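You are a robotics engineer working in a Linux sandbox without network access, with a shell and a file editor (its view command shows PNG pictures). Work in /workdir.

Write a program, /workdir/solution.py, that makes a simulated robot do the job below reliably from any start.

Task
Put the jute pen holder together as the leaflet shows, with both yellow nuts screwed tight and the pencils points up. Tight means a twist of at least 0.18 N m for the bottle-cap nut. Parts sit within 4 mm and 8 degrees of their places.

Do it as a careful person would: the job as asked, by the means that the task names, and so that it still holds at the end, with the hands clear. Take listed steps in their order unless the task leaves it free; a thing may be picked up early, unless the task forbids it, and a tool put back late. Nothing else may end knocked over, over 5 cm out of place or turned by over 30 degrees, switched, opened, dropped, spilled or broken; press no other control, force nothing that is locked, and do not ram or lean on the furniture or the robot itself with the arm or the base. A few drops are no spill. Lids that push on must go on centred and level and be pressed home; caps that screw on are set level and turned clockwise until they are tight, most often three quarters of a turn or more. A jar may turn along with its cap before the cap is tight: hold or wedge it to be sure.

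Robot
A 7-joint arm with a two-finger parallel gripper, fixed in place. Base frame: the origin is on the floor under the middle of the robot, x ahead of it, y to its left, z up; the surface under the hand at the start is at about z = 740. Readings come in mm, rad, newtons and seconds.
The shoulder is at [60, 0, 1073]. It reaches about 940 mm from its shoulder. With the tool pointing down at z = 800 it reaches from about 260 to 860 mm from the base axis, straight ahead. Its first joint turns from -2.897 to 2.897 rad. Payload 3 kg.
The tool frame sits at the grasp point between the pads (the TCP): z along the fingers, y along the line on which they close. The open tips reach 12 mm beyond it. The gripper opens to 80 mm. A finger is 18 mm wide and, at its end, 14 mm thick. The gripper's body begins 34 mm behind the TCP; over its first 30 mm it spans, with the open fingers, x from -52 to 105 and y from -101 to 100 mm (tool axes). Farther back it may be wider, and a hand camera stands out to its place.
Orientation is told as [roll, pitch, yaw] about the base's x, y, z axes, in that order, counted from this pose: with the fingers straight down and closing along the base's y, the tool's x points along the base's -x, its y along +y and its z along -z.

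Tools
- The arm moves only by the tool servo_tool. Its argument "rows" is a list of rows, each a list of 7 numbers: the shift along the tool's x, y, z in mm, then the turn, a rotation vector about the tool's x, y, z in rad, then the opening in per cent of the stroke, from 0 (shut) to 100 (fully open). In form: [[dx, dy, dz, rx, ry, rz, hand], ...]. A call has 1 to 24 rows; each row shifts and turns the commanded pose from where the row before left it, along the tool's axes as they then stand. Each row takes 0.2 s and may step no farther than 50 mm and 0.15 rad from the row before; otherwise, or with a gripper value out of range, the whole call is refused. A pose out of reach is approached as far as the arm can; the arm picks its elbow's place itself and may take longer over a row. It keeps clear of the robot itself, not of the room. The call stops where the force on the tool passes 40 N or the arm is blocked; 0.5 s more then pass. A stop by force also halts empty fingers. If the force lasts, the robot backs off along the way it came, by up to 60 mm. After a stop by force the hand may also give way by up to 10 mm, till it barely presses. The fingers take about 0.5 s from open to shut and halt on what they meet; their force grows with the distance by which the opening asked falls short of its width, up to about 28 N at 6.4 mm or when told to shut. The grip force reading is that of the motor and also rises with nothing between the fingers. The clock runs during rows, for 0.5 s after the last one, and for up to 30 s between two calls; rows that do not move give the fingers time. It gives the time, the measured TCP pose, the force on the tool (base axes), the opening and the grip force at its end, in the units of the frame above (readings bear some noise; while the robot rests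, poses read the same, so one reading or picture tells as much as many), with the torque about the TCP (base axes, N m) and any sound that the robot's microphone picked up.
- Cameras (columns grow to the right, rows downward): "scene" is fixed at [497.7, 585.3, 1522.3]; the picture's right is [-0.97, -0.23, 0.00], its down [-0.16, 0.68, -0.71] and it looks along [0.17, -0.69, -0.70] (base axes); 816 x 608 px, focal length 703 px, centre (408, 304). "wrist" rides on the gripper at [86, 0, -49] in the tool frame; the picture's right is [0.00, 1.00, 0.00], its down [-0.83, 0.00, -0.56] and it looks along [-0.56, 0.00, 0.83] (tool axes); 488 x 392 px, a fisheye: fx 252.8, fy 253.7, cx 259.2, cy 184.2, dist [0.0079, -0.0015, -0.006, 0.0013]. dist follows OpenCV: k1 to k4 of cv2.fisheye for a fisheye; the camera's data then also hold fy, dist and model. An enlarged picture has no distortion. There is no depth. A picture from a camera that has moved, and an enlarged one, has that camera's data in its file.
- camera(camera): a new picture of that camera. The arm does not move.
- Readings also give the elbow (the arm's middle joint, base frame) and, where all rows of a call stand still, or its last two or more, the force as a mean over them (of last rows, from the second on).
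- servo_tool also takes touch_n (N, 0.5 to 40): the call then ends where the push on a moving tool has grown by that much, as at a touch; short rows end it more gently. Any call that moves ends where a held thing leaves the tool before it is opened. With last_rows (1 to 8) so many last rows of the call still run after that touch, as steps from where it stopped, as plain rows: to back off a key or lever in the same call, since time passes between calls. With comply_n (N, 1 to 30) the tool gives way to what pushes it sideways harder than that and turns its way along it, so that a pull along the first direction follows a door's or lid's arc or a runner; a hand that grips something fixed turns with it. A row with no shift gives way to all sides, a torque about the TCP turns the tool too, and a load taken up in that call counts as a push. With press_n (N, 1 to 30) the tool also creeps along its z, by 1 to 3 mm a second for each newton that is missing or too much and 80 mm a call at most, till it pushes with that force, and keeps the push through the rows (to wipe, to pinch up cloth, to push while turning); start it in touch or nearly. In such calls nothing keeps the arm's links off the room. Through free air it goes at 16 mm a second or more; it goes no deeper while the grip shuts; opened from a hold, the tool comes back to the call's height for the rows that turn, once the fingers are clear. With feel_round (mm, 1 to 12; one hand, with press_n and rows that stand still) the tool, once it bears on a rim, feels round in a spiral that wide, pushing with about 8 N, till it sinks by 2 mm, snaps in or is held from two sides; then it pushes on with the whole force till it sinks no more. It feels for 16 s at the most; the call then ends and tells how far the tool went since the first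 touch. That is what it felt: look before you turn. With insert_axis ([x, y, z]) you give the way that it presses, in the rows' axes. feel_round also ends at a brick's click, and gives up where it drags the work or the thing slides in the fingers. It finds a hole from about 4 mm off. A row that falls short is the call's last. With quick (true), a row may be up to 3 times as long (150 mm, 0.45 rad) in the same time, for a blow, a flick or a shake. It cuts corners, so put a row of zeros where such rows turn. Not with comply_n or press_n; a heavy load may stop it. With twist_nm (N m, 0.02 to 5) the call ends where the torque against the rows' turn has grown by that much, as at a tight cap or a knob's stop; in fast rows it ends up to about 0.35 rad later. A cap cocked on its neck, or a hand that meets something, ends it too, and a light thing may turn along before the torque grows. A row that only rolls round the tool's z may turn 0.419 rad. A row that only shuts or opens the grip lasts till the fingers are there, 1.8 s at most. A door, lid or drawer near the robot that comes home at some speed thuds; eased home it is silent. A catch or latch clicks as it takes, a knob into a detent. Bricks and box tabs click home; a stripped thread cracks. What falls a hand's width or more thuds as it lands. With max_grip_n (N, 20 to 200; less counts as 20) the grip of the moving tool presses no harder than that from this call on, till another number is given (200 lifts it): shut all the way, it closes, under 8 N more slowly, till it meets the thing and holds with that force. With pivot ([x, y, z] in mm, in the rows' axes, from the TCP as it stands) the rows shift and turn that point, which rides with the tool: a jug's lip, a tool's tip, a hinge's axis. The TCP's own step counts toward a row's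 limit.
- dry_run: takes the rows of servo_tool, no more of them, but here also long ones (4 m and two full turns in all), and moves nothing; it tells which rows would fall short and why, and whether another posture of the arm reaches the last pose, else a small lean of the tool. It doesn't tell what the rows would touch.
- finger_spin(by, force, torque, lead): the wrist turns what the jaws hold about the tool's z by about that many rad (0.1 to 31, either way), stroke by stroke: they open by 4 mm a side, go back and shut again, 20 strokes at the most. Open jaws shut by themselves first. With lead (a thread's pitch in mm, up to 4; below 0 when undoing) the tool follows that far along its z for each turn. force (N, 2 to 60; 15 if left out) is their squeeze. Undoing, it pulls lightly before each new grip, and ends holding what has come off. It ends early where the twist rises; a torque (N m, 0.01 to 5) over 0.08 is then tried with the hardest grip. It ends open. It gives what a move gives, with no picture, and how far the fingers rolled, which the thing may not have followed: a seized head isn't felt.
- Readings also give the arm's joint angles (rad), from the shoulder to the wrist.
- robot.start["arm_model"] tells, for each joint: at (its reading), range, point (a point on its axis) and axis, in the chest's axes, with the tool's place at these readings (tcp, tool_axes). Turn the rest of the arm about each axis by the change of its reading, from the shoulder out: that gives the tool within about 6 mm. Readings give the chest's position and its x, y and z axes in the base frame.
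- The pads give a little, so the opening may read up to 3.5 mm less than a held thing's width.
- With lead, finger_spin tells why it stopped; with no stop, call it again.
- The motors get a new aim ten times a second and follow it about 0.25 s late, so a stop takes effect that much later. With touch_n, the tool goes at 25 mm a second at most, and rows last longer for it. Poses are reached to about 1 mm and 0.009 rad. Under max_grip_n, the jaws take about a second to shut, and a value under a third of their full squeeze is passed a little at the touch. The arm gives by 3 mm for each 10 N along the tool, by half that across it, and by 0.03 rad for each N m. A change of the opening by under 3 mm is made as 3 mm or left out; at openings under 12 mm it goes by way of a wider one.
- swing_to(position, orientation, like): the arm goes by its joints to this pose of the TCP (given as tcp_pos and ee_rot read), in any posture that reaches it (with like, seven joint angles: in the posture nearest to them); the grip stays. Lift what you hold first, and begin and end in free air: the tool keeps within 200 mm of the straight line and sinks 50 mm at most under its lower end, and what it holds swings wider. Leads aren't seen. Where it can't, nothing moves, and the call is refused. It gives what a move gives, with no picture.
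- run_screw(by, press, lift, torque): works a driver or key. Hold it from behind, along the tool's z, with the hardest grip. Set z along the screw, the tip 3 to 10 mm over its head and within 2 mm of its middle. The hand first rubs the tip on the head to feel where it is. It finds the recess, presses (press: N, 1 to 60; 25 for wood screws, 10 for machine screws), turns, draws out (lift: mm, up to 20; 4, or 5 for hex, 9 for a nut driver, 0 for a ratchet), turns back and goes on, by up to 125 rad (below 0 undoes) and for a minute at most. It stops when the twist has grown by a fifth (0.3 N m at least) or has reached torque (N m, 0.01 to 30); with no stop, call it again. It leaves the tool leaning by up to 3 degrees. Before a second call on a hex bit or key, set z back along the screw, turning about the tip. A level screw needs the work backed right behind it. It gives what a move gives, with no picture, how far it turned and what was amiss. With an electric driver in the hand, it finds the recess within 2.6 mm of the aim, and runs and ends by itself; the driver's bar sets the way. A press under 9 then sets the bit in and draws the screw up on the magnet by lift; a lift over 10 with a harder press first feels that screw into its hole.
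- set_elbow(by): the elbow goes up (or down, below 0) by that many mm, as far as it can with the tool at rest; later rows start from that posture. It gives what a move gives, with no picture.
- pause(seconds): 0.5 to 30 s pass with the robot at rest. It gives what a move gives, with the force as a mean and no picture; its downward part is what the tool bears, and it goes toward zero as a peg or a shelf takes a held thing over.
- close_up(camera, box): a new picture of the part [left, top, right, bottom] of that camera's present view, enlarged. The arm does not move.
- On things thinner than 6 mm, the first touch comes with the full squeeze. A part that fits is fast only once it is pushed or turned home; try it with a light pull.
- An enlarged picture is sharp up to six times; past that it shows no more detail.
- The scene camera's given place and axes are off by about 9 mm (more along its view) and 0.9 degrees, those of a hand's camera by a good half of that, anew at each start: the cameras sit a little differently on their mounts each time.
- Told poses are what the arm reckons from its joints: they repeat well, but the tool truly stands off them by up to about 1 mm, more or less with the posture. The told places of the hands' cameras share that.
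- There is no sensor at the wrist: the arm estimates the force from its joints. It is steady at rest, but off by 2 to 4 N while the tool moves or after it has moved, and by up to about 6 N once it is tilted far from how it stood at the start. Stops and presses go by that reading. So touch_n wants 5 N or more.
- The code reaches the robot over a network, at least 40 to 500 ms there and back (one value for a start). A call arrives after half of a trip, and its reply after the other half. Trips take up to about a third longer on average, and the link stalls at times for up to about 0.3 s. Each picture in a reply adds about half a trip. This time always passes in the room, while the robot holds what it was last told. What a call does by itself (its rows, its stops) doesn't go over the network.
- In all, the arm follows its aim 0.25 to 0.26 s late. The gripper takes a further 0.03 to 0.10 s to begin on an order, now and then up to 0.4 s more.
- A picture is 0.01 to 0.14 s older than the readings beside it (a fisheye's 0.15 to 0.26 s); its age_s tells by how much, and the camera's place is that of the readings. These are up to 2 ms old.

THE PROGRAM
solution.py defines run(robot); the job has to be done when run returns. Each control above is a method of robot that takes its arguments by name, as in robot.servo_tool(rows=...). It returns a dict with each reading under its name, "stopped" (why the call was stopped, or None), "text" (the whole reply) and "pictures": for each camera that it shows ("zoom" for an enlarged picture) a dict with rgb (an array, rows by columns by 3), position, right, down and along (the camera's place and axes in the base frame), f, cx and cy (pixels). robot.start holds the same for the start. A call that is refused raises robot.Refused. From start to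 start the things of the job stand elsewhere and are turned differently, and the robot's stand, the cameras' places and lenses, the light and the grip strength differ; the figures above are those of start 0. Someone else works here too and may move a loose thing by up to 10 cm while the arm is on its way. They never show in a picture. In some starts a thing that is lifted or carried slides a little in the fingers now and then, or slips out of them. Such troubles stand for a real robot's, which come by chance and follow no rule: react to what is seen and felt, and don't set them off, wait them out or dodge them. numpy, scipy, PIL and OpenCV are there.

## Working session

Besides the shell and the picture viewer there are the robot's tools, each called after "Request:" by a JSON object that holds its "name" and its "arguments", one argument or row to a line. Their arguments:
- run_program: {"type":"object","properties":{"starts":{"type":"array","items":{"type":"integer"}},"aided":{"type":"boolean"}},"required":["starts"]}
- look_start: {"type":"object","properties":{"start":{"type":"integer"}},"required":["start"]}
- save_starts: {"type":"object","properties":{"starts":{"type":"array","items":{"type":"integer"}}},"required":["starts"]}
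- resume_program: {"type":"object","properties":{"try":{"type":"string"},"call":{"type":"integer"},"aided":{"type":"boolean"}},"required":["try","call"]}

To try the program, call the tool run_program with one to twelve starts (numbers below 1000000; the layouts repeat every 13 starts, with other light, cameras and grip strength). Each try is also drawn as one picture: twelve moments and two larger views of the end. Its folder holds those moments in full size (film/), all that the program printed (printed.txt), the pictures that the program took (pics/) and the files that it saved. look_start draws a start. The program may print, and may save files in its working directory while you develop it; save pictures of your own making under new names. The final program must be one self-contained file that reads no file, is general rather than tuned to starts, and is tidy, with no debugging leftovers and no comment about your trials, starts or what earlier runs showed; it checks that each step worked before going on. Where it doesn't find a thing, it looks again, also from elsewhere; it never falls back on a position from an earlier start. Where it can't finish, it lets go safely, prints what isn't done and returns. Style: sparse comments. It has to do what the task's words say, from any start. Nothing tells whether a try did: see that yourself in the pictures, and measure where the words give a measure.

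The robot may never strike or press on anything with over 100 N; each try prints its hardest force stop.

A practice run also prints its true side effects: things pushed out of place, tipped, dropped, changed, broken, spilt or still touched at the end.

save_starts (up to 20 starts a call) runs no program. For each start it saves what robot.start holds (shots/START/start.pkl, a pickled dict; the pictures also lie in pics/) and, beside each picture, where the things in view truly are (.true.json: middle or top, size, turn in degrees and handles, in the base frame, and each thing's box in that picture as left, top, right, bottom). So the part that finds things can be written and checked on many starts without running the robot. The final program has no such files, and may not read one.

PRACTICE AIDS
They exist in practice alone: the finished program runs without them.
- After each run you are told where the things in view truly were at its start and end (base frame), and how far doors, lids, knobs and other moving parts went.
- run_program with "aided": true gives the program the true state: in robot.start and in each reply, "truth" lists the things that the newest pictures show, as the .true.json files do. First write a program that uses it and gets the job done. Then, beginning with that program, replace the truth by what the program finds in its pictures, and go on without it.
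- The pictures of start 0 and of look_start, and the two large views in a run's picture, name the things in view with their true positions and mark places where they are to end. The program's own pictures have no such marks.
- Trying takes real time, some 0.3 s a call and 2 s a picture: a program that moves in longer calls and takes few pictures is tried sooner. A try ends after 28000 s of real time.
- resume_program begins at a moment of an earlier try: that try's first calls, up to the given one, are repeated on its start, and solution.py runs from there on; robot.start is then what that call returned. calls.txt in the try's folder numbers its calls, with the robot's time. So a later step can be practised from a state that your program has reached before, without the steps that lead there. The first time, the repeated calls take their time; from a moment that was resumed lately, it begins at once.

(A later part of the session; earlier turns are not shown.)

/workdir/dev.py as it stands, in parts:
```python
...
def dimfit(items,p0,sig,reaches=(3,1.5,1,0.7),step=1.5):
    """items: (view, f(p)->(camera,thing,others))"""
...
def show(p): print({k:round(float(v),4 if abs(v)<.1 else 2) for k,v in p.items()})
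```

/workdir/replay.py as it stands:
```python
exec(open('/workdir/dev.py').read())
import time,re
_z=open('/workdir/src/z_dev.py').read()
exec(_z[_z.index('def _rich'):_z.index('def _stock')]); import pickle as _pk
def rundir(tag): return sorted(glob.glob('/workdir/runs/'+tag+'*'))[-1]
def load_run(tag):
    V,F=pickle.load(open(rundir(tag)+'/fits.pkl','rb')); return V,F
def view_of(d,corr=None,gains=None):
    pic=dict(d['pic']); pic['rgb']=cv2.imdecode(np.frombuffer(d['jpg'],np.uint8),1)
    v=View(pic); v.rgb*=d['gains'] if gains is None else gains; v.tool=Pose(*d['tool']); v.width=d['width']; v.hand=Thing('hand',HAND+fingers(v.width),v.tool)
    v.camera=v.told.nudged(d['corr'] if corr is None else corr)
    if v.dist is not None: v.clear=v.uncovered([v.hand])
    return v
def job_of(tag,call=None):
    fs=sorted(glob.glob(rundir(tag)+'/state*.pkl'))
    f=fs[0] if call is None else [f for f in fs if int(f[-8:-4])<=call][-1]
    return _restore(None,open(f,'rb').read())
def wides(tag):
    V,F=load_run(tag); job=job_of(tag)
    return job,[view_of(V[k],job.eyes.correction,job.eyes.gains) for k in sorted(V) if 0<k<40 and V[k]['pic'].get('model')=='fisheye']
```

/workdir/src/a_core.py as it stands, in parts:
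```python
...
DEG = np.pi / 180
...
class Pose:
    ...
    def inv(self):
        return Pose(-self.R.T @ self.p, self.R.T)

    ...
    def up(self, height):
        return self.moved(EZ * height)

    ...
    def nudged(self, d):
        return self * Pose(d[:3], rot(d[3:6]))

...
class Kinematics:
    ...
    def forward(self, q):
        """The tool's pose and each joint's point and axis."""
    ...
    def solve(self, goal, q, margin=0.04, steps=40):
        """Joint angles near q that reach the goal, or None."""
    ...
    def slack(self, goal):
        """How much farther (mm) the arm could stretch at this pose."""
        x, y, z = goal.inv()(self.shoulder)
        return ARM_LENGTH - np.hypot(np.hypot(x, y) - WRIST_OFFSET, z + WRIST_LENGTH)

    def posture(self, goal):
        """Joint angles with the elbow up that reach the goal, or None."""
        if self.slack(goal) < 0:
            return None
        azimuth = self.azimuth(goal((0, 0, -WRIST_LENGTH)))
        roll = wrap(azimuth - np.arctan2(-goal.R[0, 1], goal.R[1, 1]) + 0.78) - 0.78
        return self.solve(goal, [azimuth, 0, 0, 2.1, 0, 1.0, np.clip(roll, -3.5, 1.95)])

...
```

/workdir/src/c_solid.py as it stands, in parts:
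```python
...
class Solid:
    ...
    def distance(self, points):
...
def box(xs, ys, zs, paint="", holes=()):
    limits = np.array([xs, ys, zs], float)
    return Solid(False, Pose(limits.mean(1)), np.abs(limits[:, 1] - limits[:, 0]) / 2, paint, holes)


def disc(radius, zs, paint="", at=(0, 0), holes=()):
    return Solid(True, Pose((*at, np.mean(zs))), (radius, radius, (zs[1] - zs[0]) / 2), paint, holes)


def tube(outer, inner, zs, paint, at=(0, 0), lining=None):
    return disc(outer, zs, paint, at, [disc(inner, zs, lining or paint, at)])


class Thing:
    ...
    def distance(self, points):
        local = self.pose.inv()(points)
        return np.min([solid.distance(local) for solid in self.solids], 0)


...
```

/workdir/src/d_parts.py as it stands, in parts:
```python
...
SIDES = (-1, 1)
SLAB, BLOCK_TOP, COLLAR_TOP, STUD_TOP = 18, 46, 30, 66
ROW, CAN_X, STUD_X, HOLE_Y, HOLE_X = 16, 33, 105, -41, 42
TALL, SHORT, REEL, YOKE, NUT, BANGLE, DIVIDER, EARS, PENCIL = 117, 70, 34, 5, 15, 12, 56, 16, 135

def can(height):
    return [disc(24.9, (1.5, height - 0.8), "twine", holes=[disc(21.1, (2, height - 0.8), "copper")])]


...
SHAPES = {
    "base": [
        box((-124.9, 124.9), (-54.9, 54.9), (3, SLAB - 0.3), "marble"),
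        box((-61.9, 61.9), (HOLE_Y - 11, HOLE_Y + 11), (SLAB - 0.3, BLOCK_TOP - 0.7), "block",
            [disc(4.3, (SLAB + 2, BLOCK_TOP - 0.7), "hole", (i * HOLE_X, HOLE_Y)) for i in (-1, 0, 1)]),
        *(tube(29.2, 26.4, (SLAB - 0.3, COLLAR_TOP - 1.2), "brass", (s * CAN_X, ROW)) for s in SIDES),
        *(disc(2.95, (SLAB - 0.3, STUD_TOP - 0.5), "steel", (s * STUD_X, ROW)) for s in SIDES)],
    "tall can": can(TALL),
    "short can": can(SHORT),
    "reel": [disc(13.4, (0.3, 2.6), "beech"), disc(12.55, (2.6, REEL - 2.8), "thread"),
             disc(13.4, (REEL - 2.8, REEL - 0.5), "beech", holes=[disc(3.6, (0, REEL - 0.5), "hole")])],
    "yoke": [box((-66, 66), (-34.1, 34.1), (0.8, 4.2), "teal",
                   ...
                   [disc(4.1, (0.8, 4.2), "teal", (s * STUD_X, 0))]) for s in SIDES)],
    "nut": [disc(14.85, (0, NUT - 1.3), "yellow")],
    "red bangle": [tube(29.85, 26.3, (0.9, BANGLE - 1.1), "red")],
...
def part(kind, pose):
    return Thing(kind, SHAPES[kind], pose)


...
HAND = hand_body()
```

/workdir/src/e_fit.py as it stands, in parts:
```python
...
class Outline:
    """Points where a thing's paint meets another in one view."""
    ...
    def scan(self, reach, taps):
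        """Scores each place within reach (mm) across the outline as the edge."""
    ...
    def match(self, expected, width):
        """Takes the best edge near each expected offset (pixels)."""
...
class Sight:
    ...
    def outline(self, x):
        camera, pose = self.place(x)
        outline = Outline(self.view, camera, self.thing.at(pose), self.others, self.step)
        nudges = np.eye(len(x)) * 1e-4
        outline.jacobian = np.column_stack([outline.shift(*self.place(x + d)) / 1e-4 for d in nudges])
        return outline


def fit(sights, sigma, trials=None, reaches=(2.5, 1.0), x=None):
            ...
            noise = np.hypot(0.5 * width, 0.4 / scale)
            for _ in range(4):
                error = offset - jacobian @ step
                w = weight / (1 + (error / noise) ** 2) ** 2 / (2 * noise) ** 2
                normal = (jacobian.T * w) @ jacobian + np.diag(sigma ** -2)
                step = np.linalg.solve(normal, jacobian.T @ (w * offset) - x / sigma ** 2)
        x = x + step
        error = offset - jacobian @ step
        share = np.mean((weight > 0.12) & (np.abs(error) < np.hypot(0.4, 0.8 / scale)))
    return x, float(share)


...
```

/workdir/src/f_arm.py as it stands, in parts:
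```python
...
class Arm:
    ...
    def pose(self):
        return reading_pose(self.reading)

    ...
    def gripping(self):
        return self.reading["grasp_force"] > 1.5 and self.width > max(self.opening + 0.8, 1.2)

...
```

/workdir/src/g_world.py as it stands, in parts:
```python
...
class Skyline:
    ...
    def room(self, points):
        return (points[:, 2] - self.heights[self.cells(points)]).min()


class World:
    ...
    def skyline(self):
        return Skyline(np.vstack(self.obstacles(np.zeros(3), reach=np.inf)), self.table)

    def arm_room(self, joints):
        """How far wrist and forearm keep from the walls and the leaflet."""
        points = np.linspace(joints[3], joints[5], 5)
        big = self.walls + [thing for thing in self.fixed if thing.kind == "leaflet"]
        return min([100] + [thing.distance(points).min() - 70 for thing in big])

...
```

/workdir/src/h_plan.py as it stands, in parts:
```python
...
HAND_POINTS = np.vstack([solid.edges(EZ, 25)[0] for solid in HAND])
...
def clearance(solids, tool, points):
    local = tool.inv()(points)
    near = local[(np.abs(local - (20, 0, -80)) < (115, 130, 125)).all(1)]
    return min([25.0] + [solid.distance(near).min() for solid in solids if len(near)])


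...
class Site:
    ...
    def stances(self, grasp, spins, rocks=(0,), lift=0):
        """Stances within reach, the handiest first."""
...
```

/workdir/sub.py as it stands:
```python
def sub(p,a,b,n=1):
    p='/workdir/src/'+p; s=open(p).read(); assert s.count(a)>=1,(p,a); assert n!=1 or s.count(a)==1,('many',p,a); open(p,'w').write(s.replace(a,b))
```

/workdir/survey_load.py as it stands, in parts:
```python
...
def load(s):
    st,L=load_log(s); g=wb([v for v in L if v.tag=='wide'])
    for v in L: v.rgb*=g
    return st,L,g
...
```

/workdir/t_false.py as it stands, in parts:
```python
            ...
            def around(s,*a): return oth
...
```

View /workdir/v/a.png

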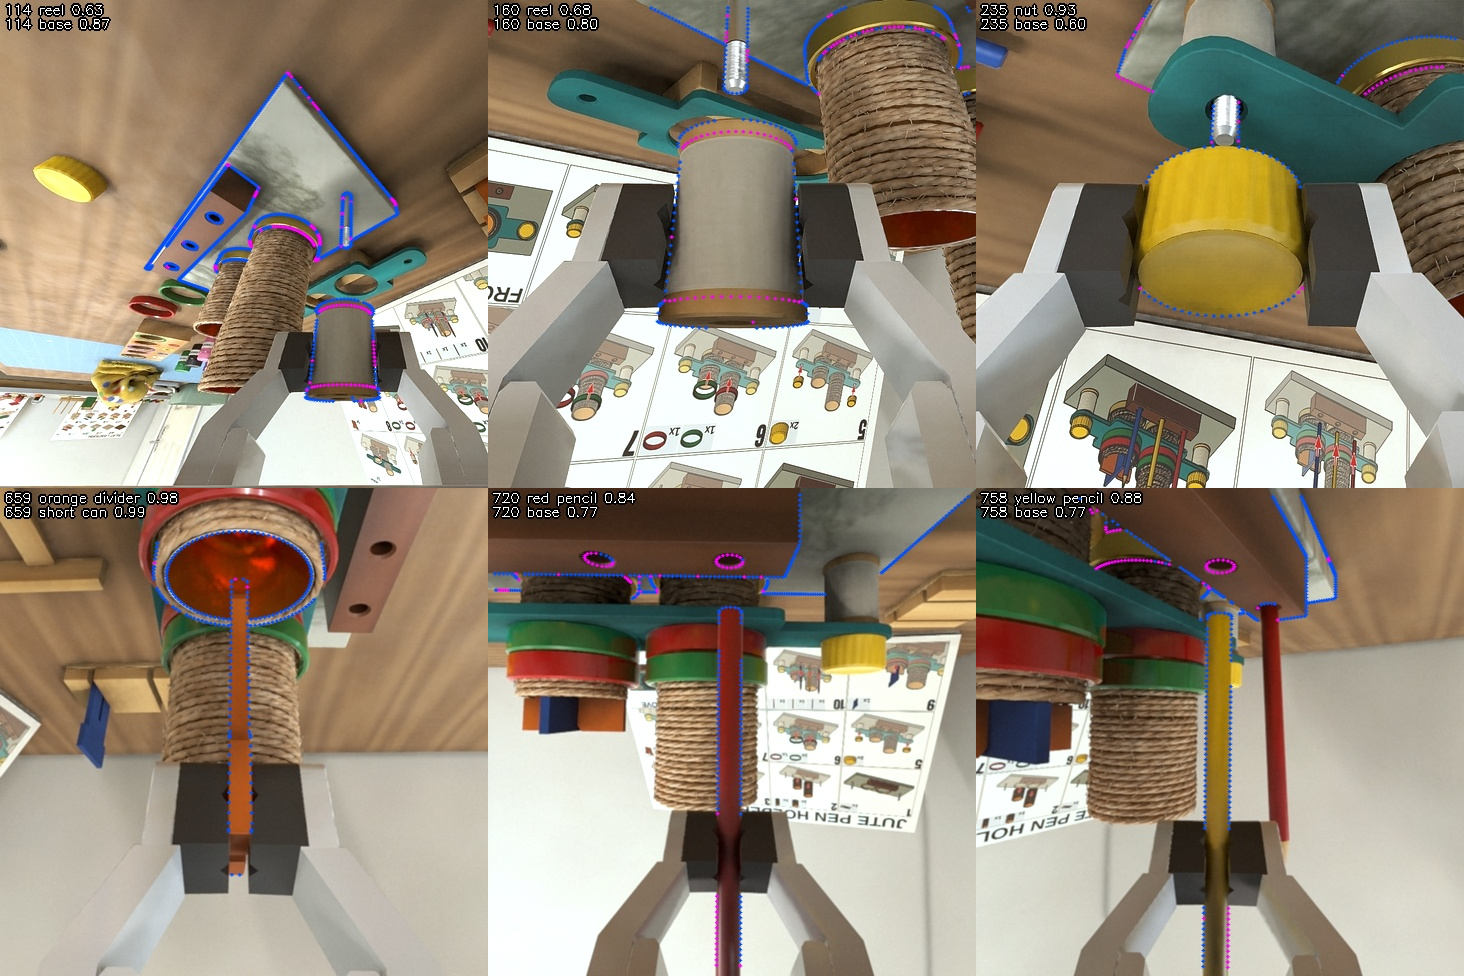

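```bash
cd /workdir && cat > t_dim.py <<'E'
exec(open('/workdir/replay.py').read())
def others_of(os_): return [Thing(k,SHAPES[k],Pose(p,R)) for k,p,R in os_ if k in SHAPES]
def reel(p): return [disc(p['r0'],(p['z0'],p['z1']),"beech"),disc(p['r1'],(p['z1'],p['z2']),"thread"),disc(p['r2'],(p['z2'],p['z3']),"beech",holes=[disc(3.6,(0,p['z3']),"hole")])]
def nut(p): return [disc(p['r0'],(p['z0'],p['z3']),"yellow")]
for kind,mk,p0 in (('reel',reel,dict(r0=13.4,r1=12.55,r2=13.4,z0=.3,z1=3.8,z2=30.2,z3=33.5)),('nut',nut,dict(r0=14.85,z0=0,z3=13.7))):
    items=[]; sig={'*':1.0}; p0=dict(p0); n=0
    for tag in ('017_start0','017_start4'):
        V,F=load_run(tag); dr=None; cnt=0
        for call,k,(p,R),(fp,fR),sigma,others,a,kw in F:
            if k!=kind: continue
            v=view_of(V[call])
            if tuple(sigma)[:2]==(10,10): dr=None; cnt=0; continue
            if tuple(sigma)[:2]!=(2,.4): continue
            if dr is None:
                dr=v.tool.inv()*Pose(p,R); n+=1
                for ax,s in zip('xyz',(.15,.4,.15)): p0[f'{ax}_{n}']=0; sig[f'{ax}_{n}']=s
            cnt+=1
            if cnt>2: continue
            def f(p,v=v,dr=dr,n=n,oth=others_of(others)):
                return v.camera,Thing(kind,mk(p),v.tool*Pose([p[f'{ax}_{n}'] for ax in 'xyz'])*dr),[v.hand,*oth]
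            items.append((v,f))
    show(dimfit(items,p0,sig,reaches=(1.5,1,.7,.7)))
V,F=load_run('017_start0')
for call,k,(p,R),(fp,fR),sigma,others,a,kw in F:
    if call in (720,758,790) and k=='base':
        v=view_of(V[call]); th=part(k,Pose(p,R)); seen,sh=match(th,[v],Pose(fp,fR),sigma,others_of(others),*a,**kw)
        o=Outline(v,v.camera,seen,[v.hand,*others_of(others)],1.0); o.scan(1.0,14); o.match(np.zeros(len(o.uv)),.4)
        m=(o.paints=='hole').any(1); print(call,'w',o.weight[m].round(2)[:27],'off',(o.offset/o.scale)[m].round(1)[:27])
        uv=o.uv[m][:27].mean(0).astype(int); print(v.rgb[uv[1]-16:uv[1]+17:4,uv[0]].round().tolist())
E
OMP_NUM_THREADS=1 python t_dim.py
```

```text
n 1051 med err 0.08305459025516038 inl 0.8810656517602283
{'r0': 13.47, 'r1': 12.69, 'r2': 13.3, 'z0': 0.2, 'z1': 3.53, 'z2': 30.07, 'z3': 33.68, 'x_1': 0.0343, 'y_1': 0.0816, 'z_1': -0.0252, 'x_2': 0.0544, 'y_2': -0.0136, 'z_2': -0.0187, 'x_3': -0.0431, 'y_3': -0.22, 'z_3': -0.0274, 'x_4': -0.0353, 'y_4': -0.1, 'z_4': 0.1}
n 309 med err 0.06439734174770353 inl 0.9223300970873787
{'r0': 14.93, 'z0': 0.0779, 'z3': 14.21, 'x_1': 0.0246, 'y_1': -0.0274, 'z_1': -0.0099, 'x_2': -0.0732, 'y_2': 0.0839, 'z_2': -0.056, 'x_3': 0.0368, 'y_3': -0.16, 'z_3': 0.0391}
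720 w [0.74 0.77 0.84 0.86 0.86 0.86 0.85 0.85 0.85 0.87 0.88 0.88 0.85 0.83 0.76 0.78 0.77 0.81 0.84 0.83 0.84 0.87 0.83 0.82 0.84 0.83 0.69] off [ 0.5  0.7  0.8  0.9  0.9  0.9  1.   0.9  0.9  0.9  0.9  0.8  0.8  0.7  0.5 -0.3 -0.6 -0.6 -0.5 -0.5 -0.5 -0.5 -0.5 -0.6 -0.7 -0.7 -0.9]
[[78.0, 51.0, 35.0], [83.0, 55.0, 37.0], [49.0, 28.0, 18.0], [28.0, 16.0, 9.0], [35.0, 21.0, 15.0], [77.0, 54.0, 42.0], [83.0, 56.0, 40.0], [74.0, 47.0, 29.0], [55.0, 38.0, 26.0]]
758 w [0.84 0.75 0.84 0.85 0.82 0.71 0.66 0.82 0.78 0.76 0.   0.86 0.88 0.87 0.86 0.86 0.19 0.84 0.82 0.81 0.74 0.   0.83 0.88 0.87 0.86 0.86] off [-0.3  0.7 -0.5 -0.6 -0.7 -0.5  0.9  0.9  0.9  0.9  1.   1.   1.   1.   1.   1.  -0.7  0.9  0.9  0.8  0.7 -1.  -0.7 -0.7 -0.6 -0.5 -0.5]
[[100.0, 70.0, 53.0], [84.0, 59.0, 43.0], [41.0, 22.0, 13.0], [41.0, 23.0, 11.0], [67.0, 46.0, 33.0], [93.0, 65.0, 49.0], [89.0, 65.0, 49.0], [90.0, 66.0, 52.0], [92.0, 67.0, 54.0]]
790 w [0.83 0.85 0.82 0.27 0.   0.   0.   0.   0.   0.   0.   0.   0.19 0.59 0.68 0.77 0.77 0.77 0.73 0.   0.69 0.75 0.85 0.86 0.86 0.84 0.83] off [-0.4 -0.5 -0.6 -0.8 -0.8  0.2 -0.6 -0.5 -0.3 -0.3 -0.2 -0.2 -0.2 -0.2 -0.2 -0.2 -0.3 -0.4 -0.6 -1.1 -0.7 -0.6 -0.5 -0.4 -0.4 -0.4 -0.5]
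[[115.0, 86.0, 68.0], [114.0, 87.0, 70.0], [114.0, 89.0, 71.0], [42.0, 24.0, 12.0], [100.0, 77.0, 64.0], [117.0, 89.0, 75.0], [122.0, 93.0, 76.0], [119.0, 91.0, 74.0], [118.0, 91.0, 74.0]]
```

```bash
cd /workdir && cat > t_dim2.py <<'E'
exec(open('/workdir/replay.py').read())
def others_of(os_): return [Thing(k,SHAPES[k],Pose(p,R)) for k,p,R in os_ if k in SHAPES]
def base(p):
    holes=lambda: [disc(p['hr'],(20,p['hz']),"hole",(i*p['hx'],p['hy'])) for i in (-1,0,1)]
    return [box((-p['a'],p['a']),(-p['b'],p['b']),(p['s0'],p['s1']),"marble"),
        box((-p['ba'],p['ba']),(p['y0'],p['y1']),(p['s1'],p['bz']),"block",holes()),
        box((-55,55),(-48,-34),(40,p['hz']),"block",holes()),
        *(tube(p['co'],p['ci'],(p['s1'],p['cz']),"brass",(s*p['cx'],p['cy'])) for s in SIDES),
        *(disc(p['sr'],(p['s1'],p['sz']),"steel",(s*p['sx'],p['sy'])) for s in SIDES)]
p0=dict(hr=4.3,hz=46,hx=42,hy=-41,a=124.9,b=54.9,s0=3,s1=17.7,ba=61.9,y0=-52,y1=-30,bz=45.3,co=29.2,ci=26.4,cz=28.8,cx=33,cy=16,sr=2.95,sz=65.5,sx=105,sy=16)
sig={'*':.7,'sx':.05,'sy':.05,'cx':.05,'s1':.2}
items=[]; n=0
for tag in ('017_start0','017_start4','017_start1'):
    V,F=load_run(tag); job=job_of(tag); B=job.world.base.pose; n+=1
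    def add(n,s=1.5):
        for ax,sg in zip('xyzw',(s,s,.7,.01)): p0[f'{ax}_{n}']=0; sig[f'{ax}_{n}']=sg
    ks=[k for k in sorted(V) if V[k]['pic'].get('model')!='fisheye' and k<60][4:14]
    for j,k in enumerate(ks):
        if j%2==0: n+=1; add(n,1.)
        if tag[-1]=='1': continue
        v=view_of(V[k],job.eyes.correction)
        items.append((v,lambda p,v=v,n=n,B=B,oth=job.world.around(B.p,job.world.base):(v.camera,Thing('base',base(p),B.nudged([p[f'x_{n}'],p[f'y_{n}'],p[f'z_{n}'],0,0,p[f'w_{n}']])),[v.hand,*oth])))
    for call,k,(pp,R),(fp,fR),sigma,others,a,kw in F:
        if tag[-1]=='0' and call in (718,720,756,758,788,790,77,110) and k=='base':
            n+=1; add(n); v=view_of(V[call])
            items.append((v,lambda p,v=v,n=n,B=Pose(pp,R),oth=others_of(others):(v.camera,Thing('base',base(p),B.nudged([p[f'x_{n}'],p[f'y_{n}'],p[f'z_{n}'],0,0,p[f'w_{n}']])),[v.hand,*oth])))
p=dimfit(items,p0,sig,reaches=(2,1.2,.9),step=2)
show({k:v for k,v in p.items() if '_' not in k})
E
time OMP_NUM_THREADS=1 python t_dim2.py
```

```text
n 13910 med err 0.09515303276860412 inl 0.8022286125089864
{'hr': 4.3, 'hz': 46.0, 'hx': 42.0, 'hy': -41.0, 'a': 124.71, 'b': 54.75, 's0': 2.59, 's1': 17.87, 'ba': 61.92, 'y0': -51.83, 'y1': -30.15, 'bz': 46.04, 'co': 29.23, 'ci': 26.37, 'cz': 28.71, 'cx': 33.04, 'cy': 16.14, 'sr': 2.93, 'sz': 65.15, 'sx': 105.02, 'sy': 16.02}
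real	0m6.565s
user	0m6.395s
sys	0m0.164s
```

```bash
cd /workdir && sed -i "s/(20,p\['hz'\])/(20,p['bz'])/; /box((-55,55),(-48,-34)/d; s/bz=45.3/bz=46/" t_dim2.py && OMP_NUM_THREADS=1 python t_dim2.py
```

```text
n 14862 med err 0.09755124358501112 inl 0.7794374915892881
{'hr': 4.37, 'hz': 46.0, 'hx': 41.98, 'hy': -40.98, 'a': 124.71, 'b': 54.75, 's0': 2.71, 's1': 17.98, 'ba': 62.0, 'y0': -51.78, 'y1': -29.79, 'bz': 45.37, 'co': 29.22, 'ci': 26.37, 'cz': 28.85, 'cx': 33.04, 'cy': 16.13, 'sr': 2.93, 'sz': 65.27, 'sx': 105.01, 'sy': 16.03}
```

```bash
cd /workdir && python - <<'E'
s=open('t_dim2.py').read()
s=s.replace("(20,p['bz'])","(20,p['hz'])").replace("\"block\",holes()),\n","\"block\",holes()),\n        box((-55,55),(-48,-34),(40,p['hz']),\"block\",holes()),\n",1).replace('bz=46','bz=45.0').replace("'s1':.2}","'s1':.2,'bz':0}")
open('t_dim2.py','w').write(s)
E
OMP_NUM_THREADS=1 python t_dim2.py; python - <<'E'
import cv2,numpy as np
ims=[]
for c,(x,y) in ((720,(240,70)),(758,(245,78))):
    im=cv2.imread(f'/workdir/runs/017_start0/f{c:04d}.jpg'); print(im.shape)
import pickle
V,F=pickle.load(open('/workdir/runs/017_start0/fits.pkl','rb'))
for c in (720,758,790):
    im=cv2.imdecode(np.frombuffer(V[c]['jpg'],np.uint8),1)[...,::-1]; h,w=im.shape[:2]
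    ims.append(cv2.resize(np.clip(im[:h//3,w//3:2*w//3]*1.8,0,255).astype(np.uint8),(450,450),interpolation=cv2.INTER_CUBIC))
cv2.imwrite('/workdir/v/a.png',np.hstack(ims))
E
```

```text
n 15789 med err 0.09821028874299781 inl 0.7783900183672177
{'hr': 4.34, 'hz': 44.78, 'hx': 42.02, 'hy': -41.01, 'a': 124.76, 'b': 54.77, 's0': 2.3, 's1': 17.59, 'ba': 62.04, 'y0': -51.8, 'y1': -29.8, 'bz': 45.0, 'co': 29.23, 'ci': 26.38, 'cz': 28.47, 'cx': 33.05, 'cy': 16.14, 'sr': 2.93, 'sz': 64.97, 'sx': 105.04, 'sy': 16.03}
(488, 488, 3)
(488, 488, 3)
```

View /workdir/v/a.png

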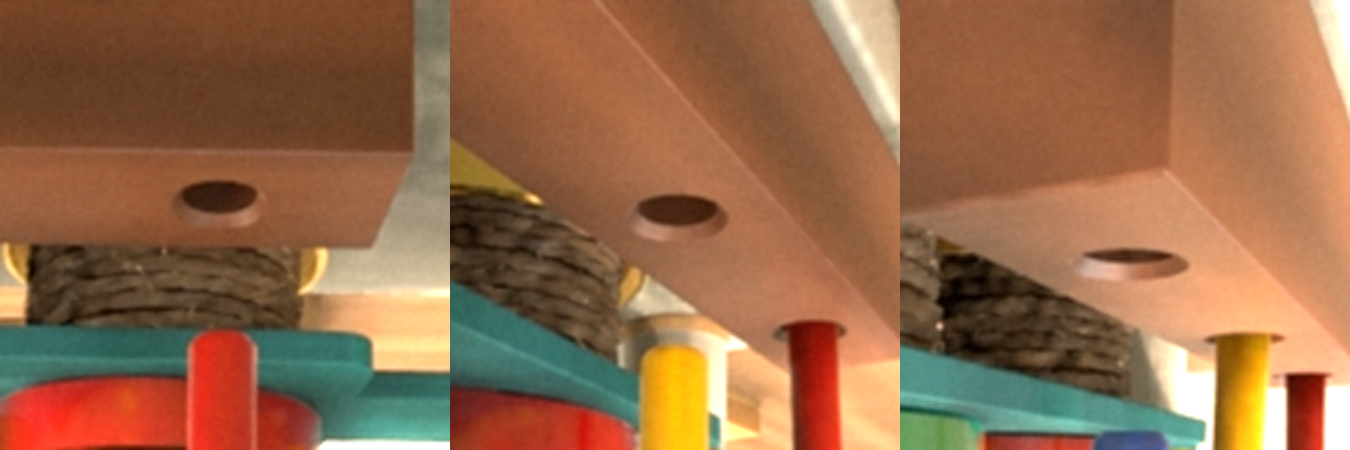

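```bash
cd /workdir && python - <<'E'
s=open('t_dim2.py').read()
s=s.replace("holes=lambda: [disc(p['hr'],(20,p['hz']),\"hole\",(i*p['hx'],p['hy'])) for i in (-1,0,1)]","holes=lambda: [h for i in (-1,0,1) for h in (disc(p['cr'],(p['hz'],p['bz']),'block',(i*p['hx'],p['hy'])),disc(p['hr'],(20,p['hz']),\"hole\",(i*p['hx'],p['hy'])))]")
s=s.replace("        box((-55,55),(-48,-34),(40,p['hz']),\"block\",holes()),\n","").replace('bz=45.0','bz=45.8,cr=5.5').replace('hz=46','hz=44.4').replace(",'bz':0}","}")
open('t_dim2.py','w').write(s)
E
OMP_NUM_THREADS=1 python t_dim2.py
```

```text
n 14792 med err 0.09762403312333123 inl 0.8136154678204435
{'hr': 4.35, 'hz': 44.8, 'hx': 42.05, 'hy': -41.03, 'a': 124.7, 'b': 54.75, 's0': 2.6, 's1': 17.87, 'ba': 61.91, 'y0': -51.83, 'y1': -30.16, 'bz': 46.06, 'cr': 5.46, 'co': 29.24, 'ci': 26.37, 'cz': 28.71, 'cx': 33.04, 'cy': 16.14, 'sr': 2.93, 'sz': 65.15, 'sx': 105.02, 'sy': 16.02}
```

```bash
cd /workdir && python - <<'E'
from sub import sub
sub('d_parts.py','''        box((-124.9, 124.9), (-54.9, 54.9), (3, SLAB - 0.3), "marble"),
        box((-61.9, 61.9), (HOLE_Y - 11, HOLE_Y + 11), (SLAB - 0.3, BLOCK_TOP - 0.7), "block",
            [disc(4.3, (SLAB + 2, BLOCK_TOP - 0.7), "hole", (i * HOLE_X, HOLE_Y)) for i in (-1, 0, 1)]),
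        *(tube(29.2, 26.4, (SLAB - 0.3, COLLAR_TOP - 1.2), "brass", (s * CAN_X, ROW)) for s in SIDES),
        *(disc(2.95, (SLAB - 0.3, STUD_TOP - 0.5), "steel", (s * STUD_X, ROW)) for s in SIDES)],''','''        box((-124.7, 124.7), (-54.8, 54.8), (2.6, SLAB), "marble"),
        box((-61.9, 61.9), (HOLE_Y - 10.8, HOLE_Y + 10.8), (SLAB, BLOCK_TOP), "block",
            [hole for i in (-1, 0, 1) for hole in countersunk((i * HOLE_X, HOLE_Y))]),
        *(tube(29.25, 26.4, (SLAB, COLLAR_TOP - 1.3), "brass", (s * CAN_X, ROW)) for s in SIDES),
        *(disc(2.95, (SLAB, STUD_TOP - 0.8), "steel", (s * STUD_X, ROW)) for s in SIDES)],''')
sub('d_parts.py','''def can(height):''','''def countersunk(at):
    return disc(5.5, (BLOCK_TOP - 1.25, BLOCK_TOP), "block", at), disc(4.35, (SLAB + 2, BLOCK_TOP - 1.25), "hole", at)


def can(height):''')
sub('d_parts.py','''    "reel": [disc(13.4, (0.3, 2.6), "beech"), disc(12.55, (2.6, REEL - 2.8), "thread"),
             disc(13.4, (REEL - 2.8, REEL - 0.5), "beech", holes=[disc(3.6, (0, REEL - 0.5), "hole")])],''','''    "reel": [disc(13.4, (0.2, 3.6), "beech"), disc(12.7, (3.6, REEL - 3.8), "thread"),
             disc(13.4, (REEL - 3.8, REEL - 0.3), "beech", holes=[disc(3.6, (0, REEL - 0.3), "hole")])],''')
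sub('d_parts.py','disc(14.85, (0, NUT - 1.3), "yellow")','disc(14.95, (0.1, NUT - 0.8), "yellow")')
sub('e_fit.py','share = np.mean((weight > 0.12) & (np.abs(error) < np.hypot(0.4, 0.8 / scale)))','share = np.mean(np.clip(weight * 5 - 0.75, 0, 1) * (np.abs(error) < np.hypot(0.4, 0.8 / scale)))')
sub('f_arm.py','return self.reading["grasp_force"] > 1.5 and self.width > max(self.opening + 0.8, 1.2)','return self.reading["grasp_force"] > 2 and self.width > 1.2')
E
cat > t_route.py <<'E'
exec(open('/workdir/replay.py').read())
job=job_of('017_start4',371); job2=job_of('017_start4',360)
w=job.world; arm=job.arm; m=job.mover
print(arm.pose.p, w.walls[0].solids[0].pose.p, job.scout.frame.p, job.scout.frame.yaw/DEG)
pts=m.outline(); sky=w.skyline()
print('sky room',sky.room(arm.pose(pts)),'wall',w.walls[0].distance(arm.pose(pts)).min(),'arm',w.arm_room(arm.kin.forward(arm.joints)[1]))
print([ (t.kind,t.pose.p.round()) for t in w.loose])
E
OMP_NUM_THREADS=1 python t_route.py; cat t1.py; cat t_plan.py
```

```text
[185.  744.6 929. ] [-401.  -50.  300.] [587.758 630.775 739.191] -51.71356266756432
sky room -371.6503228753186 wall 24.478799556239892 arm 99.05115679774053
[('orange divider', array([432., 768., 743.])), ('blue divider', array([467., 795., 743.])), ('red pencil', array([662., 494., 757.])), ('yellow pencil', array([689., 516., 757.])), ('blue pencil', array([633., 471., 757.])), ('red bangle', array([371., 331., 739.])), ('red bangle', array([629., 328., 739.])), ('green bangle', array([589., 413., 739.])), ('green bangle', array([455., 266., 739.]))]
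exec(open('t_plan.py').read().split("if __name__")[0])
j=job_for(12); w=j.world; kin=j.arm.kin
for t in w.loose:
    if t.kind in('nut','reel'): print(t.kind,t.pose.p,np.linalg.norm(t.pose.p[:2]-kin.shoulder[:2]))
nut=max((t for t in w.loose if t.kind=='nut'),key=lambda t:np.linalg.norm(t.pose.p[:2]-kin.shoulder[:2]))
print('shoulder',kin.shoulder)
fam,spins,rocks=grasps('nut'); site=Site(kin,w,nut,nut.pose,(7,5,3),50)
for g in fam:
    sl=max(kin.slack(nut.pose*Pose(R=rot(EZ*s))*g.pose) for s in spins)
    st=site.stances(g,spins,rocks)
    if sl>-25: print(np.round(g.pose((0,0,3))),round(np.degrees(np.arcsin(-g.pose.R[2,0]))),round(sl),len(st),sum(site.admits(s,30) for s in st), round(min((g.pose(HAND_POINTS)[:,2]).min(),99),1))
for t in w.things(nut):
    d=t.distance(nut.pose.p+EZ*7)
    if d<120: print(t.kind,round(d))
exec(open('/workdir/dev.py').read())
import time
ALL=pickle.load(open('layouts.pkl','rb'))
def job_for(s):
    A=ALL[s]; P=[]
    for k,p,R in A['parts']:
        if not any(q.kind==k and np.linalg.norm(q.pose.p-p)<10 for q in P): P.append(part(k,Pose(p,R)))
    T=Pose(*A['T']); w=World(740); w.base=[p for p in P if p.kind=='base'][0]; w.loose=[p for p in P if p.kind!='base']
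    w.fixed=[part('leaflet',Pose(*A['lf'])),part('cradle',T),part('divider rack',T*Pose((-205,-15.5,0))),part('pencil rack',T*Pose((217,-25,0)))]
    w.walls=[Thing('wall',[box((-402,-400),(-600,500),(0,600))],T)]
    w.bare=T([(u,v,0) for u in range(-330,330,20) for v in range(-380,0,20)])[:,:2]
    class O: pass
    j=object.__new__(Job); j.arm=O(); j.arm.kin=Kinematics(start(s)); j.world=w; j.scout=O(); j.scout.frame=T; j.left=leaflet()
    return j
hd=lambda q,w:np.degrees(wrap(np.arctan2(-q.R[0,1],q.R[1,1])-w.base.pose.yaw))
if __name__=='__main__':
  lim=float(sys.argv[1])
  for s in map(int,sys.argv[2:]):
    j=job_for(s); w=j.world; kin=j.arm.kin; print('layout',s)
    for step in j.left:
        t=time.time(); goal=w.base.pose*step.seat
        if step.screw:
            b=plan_strokes(kin,w,w.fitted[-1],goal)
            print('  strokes',b and f"c{b.cost:.1f} {np.degrees(b.stroke):.0f} tilt {np.degrees(np.arcsin(-b.pose.R[2,0])):.0f} rm {b.room:.1f}",f'{time.time()-t:.1f}s'); w.fitted[-1].pose=goal; continue
        c=[p for p in w.loose if p.kind==step.kind]
        if c:
            try:
                th,g,a,direct=j.choose(c,step); b=j.target(th,step).stance(g)
                if not direct or g.cost+a.cost+b.cost>lim:
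                    print(f"  {step.kind:15s} {'' if direct else 'STOPOVER'} {time.time()-t:4.1f}s c{g.cost:4.1f} w{g.width} {np.round(g.pose((0,0,3))).astype(int)} t{np.degrees(np.arcsin(-g.pose.R[2,0])):.0f} |hd{hd(a.pose,w):4.0f} roll{np.degrees(a.pose.R[2,1]):3.0f} op{a.opening} rm{a.room:4.1f} sl{kin.slack(a.pose):3.0f} c{a.cost:.1f} |", b and f"hd{hd(b.pose,w):4.0f} rm{b.room:4.1f} l{b.lift} c{b.cost:.1f}")
            except Setback as e: print('  ',e); th=c[0]
            w.loose.remove(th)
        w.fitted.append(part(step.kind,goal))
```

```bash
cd /workdir && cat >> t1.py <<'E'
for g in fam:
    for st in site.stances(g,spins,rocks)[:2]:
        pose=st.pose; q=kin.posture(pose); hi=None if q is None else kin.solve(pose.up(50),q)
        tips = pose([(x, y * (30 / 2 + 19), 12) for x in (-7, 7) for y in SIDES])
        print(round(np.degrees(np.arcsin(-g.pose.R[2,0]))),np.round(g.pose((0,0,3))),'slack',round(kin.slack(pose),1),round(kin.slack(pose.up(50)),1),'body',round(pose(HAND_POINTS)[:,2].min()-740,1),'tips',round(tips[:,2].min()-740,1),'cl',round(clearance(HAND,pose,site.hard),1),q if q is None else q.round(2),hi is not None, q is not None and w.arm_room(kin.forward(q)[1]))
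print([(t.kind,t.pose.p.round()) for t in w.fixed], w.walls[0].distance(nut.pose.p))
E
OMP_NUM_THREADS=1 python t1.py
```

```text
reel [301. 450. 740.] 510.4241471560686
reel [316. 539. 740.] 596.662224378249
nut [665. 643. 740.] 882.8097246859031
nut [435.664 209.72  740.   ] 430.1523065894056
shoulder [  60.1    0.  1073. ]
[ 0.  0. 13.] 25 -14 0 0 19.3
[ 0.  0. 17.] 25 -14 0 0 23.1
[ 0.  0. 13.] 32 -3 2 0 7.0
[-5.  0. 13.] 32 2 19 0 7.0
[ 0.  0. 17.] 32 -2 6 0 10.6
[-5.  0. 17.] 32 3 19 0 10.6
[ 0.  0. 14.] 40 5 27 0 -7.1
[-5.  0. 14.] 40 10 31 0 -7.1
[ 0.  0. 17.] 40 6 27 0 -3.7
[-5.  0. 17.] 40 11 33 0 -3.7
[ 0.  0. 13.] 47 8 33 0 -19.4
[-5.  0. 13.] 47 13 38 0 -19.4
[ 0.  0. 17.] 47 9 35 0 -15.8
[-5.  0. 17.] 47 14 39 0 -15.8
[ 0.  0. 13.] 54 8 37 0 -31.3
[-5.  0. 13.] 54 12 40 0 -31.3
[ 0.  0. 17.] 54 9 37 0 -27.4
[-5.  0. 17.] 54 13 43 0 -27.4
[ 0.  0. 17.] -20 -24 0 0 43.4
[ 0.  0. 13.] -30 -6 0 0 28.1
[ 5.  0. 13.] -30 -1 8 0 28.1
[ 0.  0. 17.] -30 -5 0 0 31.7
[ 5.  0. 17.] -30 0 10 0 31.7
[ 0.  0. 14.] -38 4 25 0 18.6
[ 5.  0. 14.] -38 9 29 0 18.6
[ 0.  0. 17.] -38 5 25 0 22.0
[ 5.  0. 17.] -38 10 30 0 22.0
[ 0.  0. 13.] -46 8 32 0 8.7
[ 5.  0. 13.] -46 12 38 0 8.7
[ 0.  0. 17.] -46 9 35 0 12.2
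[ 5.  0. 17.] -46 14 39 0 12.2
[ 0.  0. 13.] -54 8 37 0 -1.3
[ 5.  0. 13.] -54 12 40 0 -1.3
[ 0.  0. 17.] -54 9 37 0 2.6
[ 5.  0. 17.] -54 13 43 0 2.6
orange divider 91
blue divider 83
divider rack 72
32 [ 0.  0. 13.] slack 0.5 12.5 body 7.2 tips -5.7 cl -7.8 [ 0.81  1.53  0.    0.59 -0.03  0.42 -0.4 ] True 100
32 [ 0.  0. 13.] slack 0.5 12.5 body 7.2 tips -5.7 cl -15.0 [ 0.82  1.53 -0.    0.59  0.03  0.42  0.39] True 100
32 [-5.  0. 13.] slack 2.0 13.5 body 7.0 tips 2.2 cl -10.5 [ 0.82  1.49  0.    0.64  0.    0.46 -0.01] True 100
32 [-5.  0. 13.] slack 1.0 12.3 body 7.0 tips 2.2 cl -10.5 [ 0.85  1.5  -0.07  0.6  -0.09  0.49  0.29] True 100
32 [ 0.  0. 17.] slack 1.4 13.2 body 10.7 tips -2.2 cl -7.9 [ 0.81  1.5   0.    0.62 -0.03  0.41 -0.4 ] True 100
32 [ 0.  0. 17.] slack 1.4 13.2 body 10.7 tips -2.2 cl -14.9 [ 0.82  1.5  -0.    0.62  0.04  0.41  0.39] True 100
32 [-5.  0. 17.] slack 2.9 14.1 body 10.6 tips 5.7 cl -8.1 [ 0.82  1.47  0.    0.66  0.    0.45 -0.01] True 100
32 [-5.  0. 17.] slack 1.9 13.0 body 10.6 tips 5.7 cl -8.0 [ 0.85  1.48 -0.07  0.63 -0.09  0.48  0.29] True 100
40 [ 0.  0. 14.] slack 5.4 18.8 body -7.1 tips 2.2 cl -15.0 [ 0.81  1.48  0.    0.72  0.    0.24 -0.01] True 100
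40 [ 0.  0. 14.] slack 4.7 17.9 body -7.1 tips 2.2 cl -15.0 [ 0.87  1.49 -0.14  0.71 -0.12  0.27  0.37] True 100
40 [-5.  0. 14.] slack 10.2 23.7 body -7.1 tips 2.2 cl -14.9 [ 0.81  1.43  0.    0.82  0.    0.19 -0.01] True 100
40 [-5.  0. 14.] slack 9.4 22.7 body -7.1 tips 2.2 cl -14.8 [ 0.88  1.44 -0.15  0.8  -0.12  0.22  0.38] True 100
40 [ 0.  0. 17.] slack 6.4 19.6 body -3.7 tips 5.6 cl -13.0 [ 0.81  1.46  0.    0.75  0.    0.23 -0.01] True 100
40 [ 0.  0. 17.] slack 5.7 18.7 body -3.7 tips 5.6 cl -12.8 [ 0.88  1.47 -0.14  0.73 -0.12  0.26  0.37] True 100
40 [-5.  0. 17.] slack 11.2 24.5 body -3.7 tips 5.6 cl -12.9 [ 0.81  1.42  0.    0.83  0.    0.19 -0.01] True 100
40 [-5.  0. 17.] slack 10.4 23.5 body -3.7 tips 5.6 cl -13.1 [ 0.89  1.43 -0.15  0.82 -0.12  0.22  0.38] True 100
47 [ 0.  0. 13.] slack 7.8 23.2 body -19.4 tips 2.2 cl -14.8 [ 0.81  1.49  0.01  0.77  0.    0.05 -0.01] True 100
47 [ 0.  0. 13.] slack 7.7 22.7 body -19.4 tips 2.2 cl -15.0 [ 0.92  1.5  -0.25  0.77 -0.12  0.09  0.47] True 100
47 [-5.  0. 13.] slack 12.5 28.0 body -19.4 tips 2.2 cl -15.0 [ 0.81  1.45  0.01  0.85  0.    0.02 -0.01] True 100
47 [-5.  0. 13.] slack 12.3 27.4 body -19.4 tips 2.2 cl -14.7 [ 0.93  1.46 -0.26  0.84 -0.12  0.05  0.48] True 100
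47 [ 0.  0. 17.] slack 9.0 24.1 body -15.8 tips 5.7 cl -14.8 [ 0.81  1.48  0.01  0.8   0.    0.05 -0.01] True 100
47 [ 0.  0. 17.] slack 8.9 23.6 body -15.8 tips 5.7 cl -14.9 [ 0.92  1.48 -0.25  0.79 -0.12  0.09  0.47] True 100
47 [-5.  0. 17.] slack 13.7 28.9 body -15.8 tips 5.7 cl -14.9 [ 0.81  1.44  0.01  0.87  0.    0.01 -0.01] True 100
47 [-5.  0. 17.] slack 13.5 28.4 body -15.8 tips 5.7 cl -14.9 [ 0.93  1.45 -0.26  0.86 -0.12  0.05  0.48] True 100
54 [ 0.  0. 13.] slack 7.7 23.1 body -31.3 tips 2.2 cl -14.6 [ 1.06  1.56 -0.62  0.76 -0.26  0.08  1.08] True 100
54 [ 0.  0. 13.] slack 7.6 23.0 body -31.3 tips 2.2 cl -15.9 [ 0.57  1.56  0.62  0.76  0.27  0.08 -1.1 ] True 100
54 [-5.  0. 13.] slack 12.1 27.6 body -31.3 tips 2.2 cl -13.3 [ 1.09  1.54 -0.64  0.83 -0.26  0.04  1.1 ] True 100
54 [-5.  0. 13.] slack 12.1 27.5 body -31.3 tips 2.2 cl -15.9 [ 0.54  1.54  0.64  0.83  0.27  0.05 -1.12] True 100
54 [ 0.  0. 17.] slack 9.0 24.2 body -27.4 tips 6.0 cl -13.3 [ 1.06  1.55 -0.62  0.78 -0.26  0.07  1.08] True 100
54 [ 0.  0. 17.] slack 8.9 24.1 body -27.4 tips 6.0 cl -13.8 [ 0.57  1.55  0.62  0.78  0.28  0.08 -1.1 ] True 100
54 [-5.  0. 17.] slack 13.4 28.7 body -27.4 tips 6.0 cl -13.5 [ 1.09  1.52 -0.64  0.85 -0.27  0.04  1.1 ] True 100
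54 [-5.  0. 17.] slack 13.4 28.6 body -27.4 tips 6.0 cl -13.6 [ 0.54  1.52  0.64  0.85  0.28  0.05 -1.12] True 100
-30 [ 5.  0. 13.] slack 2.7 14.4 body 13.4 tips -5.8 cl -4.2 [ 0.82  1.48 -0.01  0.66 -0.04  0.43 -3.53] True 100
-30 [ 5.  0. 13.] slack 2.7 14.4 body 13.4 tips -5.8 cl -15.0 [ 0.81  1.48  0.01  0.66  0.05  0.43 -2.78] True 100
-30 [ 5.  0. 17.] slack 3.7 15.1 body 17.0 tips -2.2 cl -2.5 [ 0.82  1.46 -0.01  0.69 -0.04  0.42 -3.52] True 100
-30 [ 5.  0. 17.] slack 3.7 15.1 body 17.0 tips -2.2 cl -15.0 [ 0.81  1.46  0.01  0.69  0.05  0.42 -2.78] True 100
-38 [ 0.  0. 14.] slack 3.9 16.8 body 18.6 tips 2.2 cl -13.9 [ 0.81  1.49  0.    0.69  0.    0.3  -3.15] True 100
-38 [ 0.  0. 14.] slack 3.1 15.8 body 18.6 tips 2.2 cl -13.8 [ 0.87  1.5  -0.12  0.67 -0.11  0.33 -2.8 ] True 100
-38 [ 5.  0. 14.] slack 8.7 21.7 body 18.6 tips 2.2 cl -14.1 [ 0.81  1.43  0.    0.79  0.    0.25 -3.15] True 100
-38 [ 5.  0. 14.] slack 7.8 20.6 body 18.6 tips 2.2 cl -14.2 [ 0.87  1.44 -0.12  0.78 -0.11  0.28 -2.79] True 100
-38 [ 0.  0. 17.] slack 4.9 17.6 body 22.0 tips 5.6 cl -11.8 [ 0.81  1.47  0.    0.71  0.    0.29 -3.15] True 100
-38 [ 0.  0. 17.] slack 4.1 16.6 body 22.0 tips 5.6 cl -11.7 [ 0.87  1.48 -0.12  0.69 -0.11  0.32 -2.8 ] True 100
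-38 [ 5.  0. 17.] slack 9.6 22.4 body 22.0 tips 5.6 cl -11.7 [ 0.81  1.42  0.    0.81  0.    0.25 -3.15] True 100
-38 [ 5.  0. 17.] slack 8.8 21.4 body 22.0 tips 5.6 cl -11.8 [ 0.88  1.43 -0.12  0.79 -0.12  0.28 -2.79] True 100
-46 [ 0.  0. 13.] slack 7.8 22.8 body 8.7 tips 2.2 cl -14.9 [ 0.81  1.49  0.01  0.77  0.    0.08 -3.16] True 100
-46 [ 0.  0. 13.] slack 7.5 22.3 body 8.7 tips 2.2 cl -14.9 [ 0.91  1.49 -0.23  0.77 -0.12  0.11 -2.69] True 100
-46 [ 5.  0. 13.] slack 12.5 27.6 body 8.7 tips 2.2 cl -14.9 [ 0.81  1.45  0.01  0.85  0.    0.04 -3.16] True 100
-46 [ 5.  0. 13.] slack 12.2 27.0 body 8.7 tips 2.2 cl -14.7 [ 0.92  1.45 -0.24  0.84 -0.12  0.08 -2.68] True 100
-46 [ 0.  0. 17.] slack 8.9 23.7 body 12.2 tips 5.7 cl -14.9 [ 0.81  1.47  0.01  0.79  0.    0.07 -3.16] True 100
-46 [ 0.  0. 17.] slack 8.6 23.2 body 12.2 tips 5.7 cl -14.7 [ 0.91  1.48 -0.23  0.79 -0.12  0.11 -2.69] True 100
-46 [ 5.  0. 17.] slack 13.3 27.9 body 12.2 tips 5.7 cl -14.0 [ 0.92  1.44 -0.24  0.86 -0.12  0.07 -2.68] True 100
-46 [ 5.  0. 17.] slack 13.6 28.6 body 12.2 tips 5.7 cl -14.8 [ 0.81  1.43  0.01  0.87  0.    0.04 -3.16] True 100
-54 [ 0.  0. 13.] slack 7.7 23.1 body -1.3 tips 2.2 cl -13.7 [ 1.06  1.56 -0.62  0.76 -0.25  0.07 -2.07] True 100
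-54 [ 0.  0. 13.] slack 7.6 23.0 body -1.3 tips 2.2 cl -15.9 None False False
-54 [ 5.  0. 13.] slack 12.1 27.6 body -1.3 tips 2.2 cl -13.3 [ 1.09  1.54 -0.64  0.83 -0.26  0.04 -2.04] True 100
-54 [ 5.  0. 13.] slack 12.1 27.5 body -1.3 tips 2.2 cl -15.9 None False False
-54 [ 0.  0. 17.] slack 9.0 24.2 body 2.6 tips 6.0 cl -12.4 [ 1.06  1.55 -0.62  0.78 -0.26  0.07 -2.06] True 100
-54 [ 0.  0. 17.] slack 8.9 24.1 body 2.6 tips 6.0 cl -13.8 None False False
-54 [ 5.  0. 17.] slack 13.4 28.7 body 2.6 tips 6.0 cl -13.5 [ 1.09  1.52 -0.64  0.85 -0.27  0.04 -2.04] True 100
-54 [ 5.  0. 17.] slack 13.4 28.6 body 2.6 tips 6.0 cl -13.6 None False False
[('leaflet', array([790., 362., 740.])), ('cradle', array([678., 336., 740.])), ('divider rack', array([652., 540., 740.])), ('pencil rack', array([664., 118., 740.]))] 92.74036539918757
```

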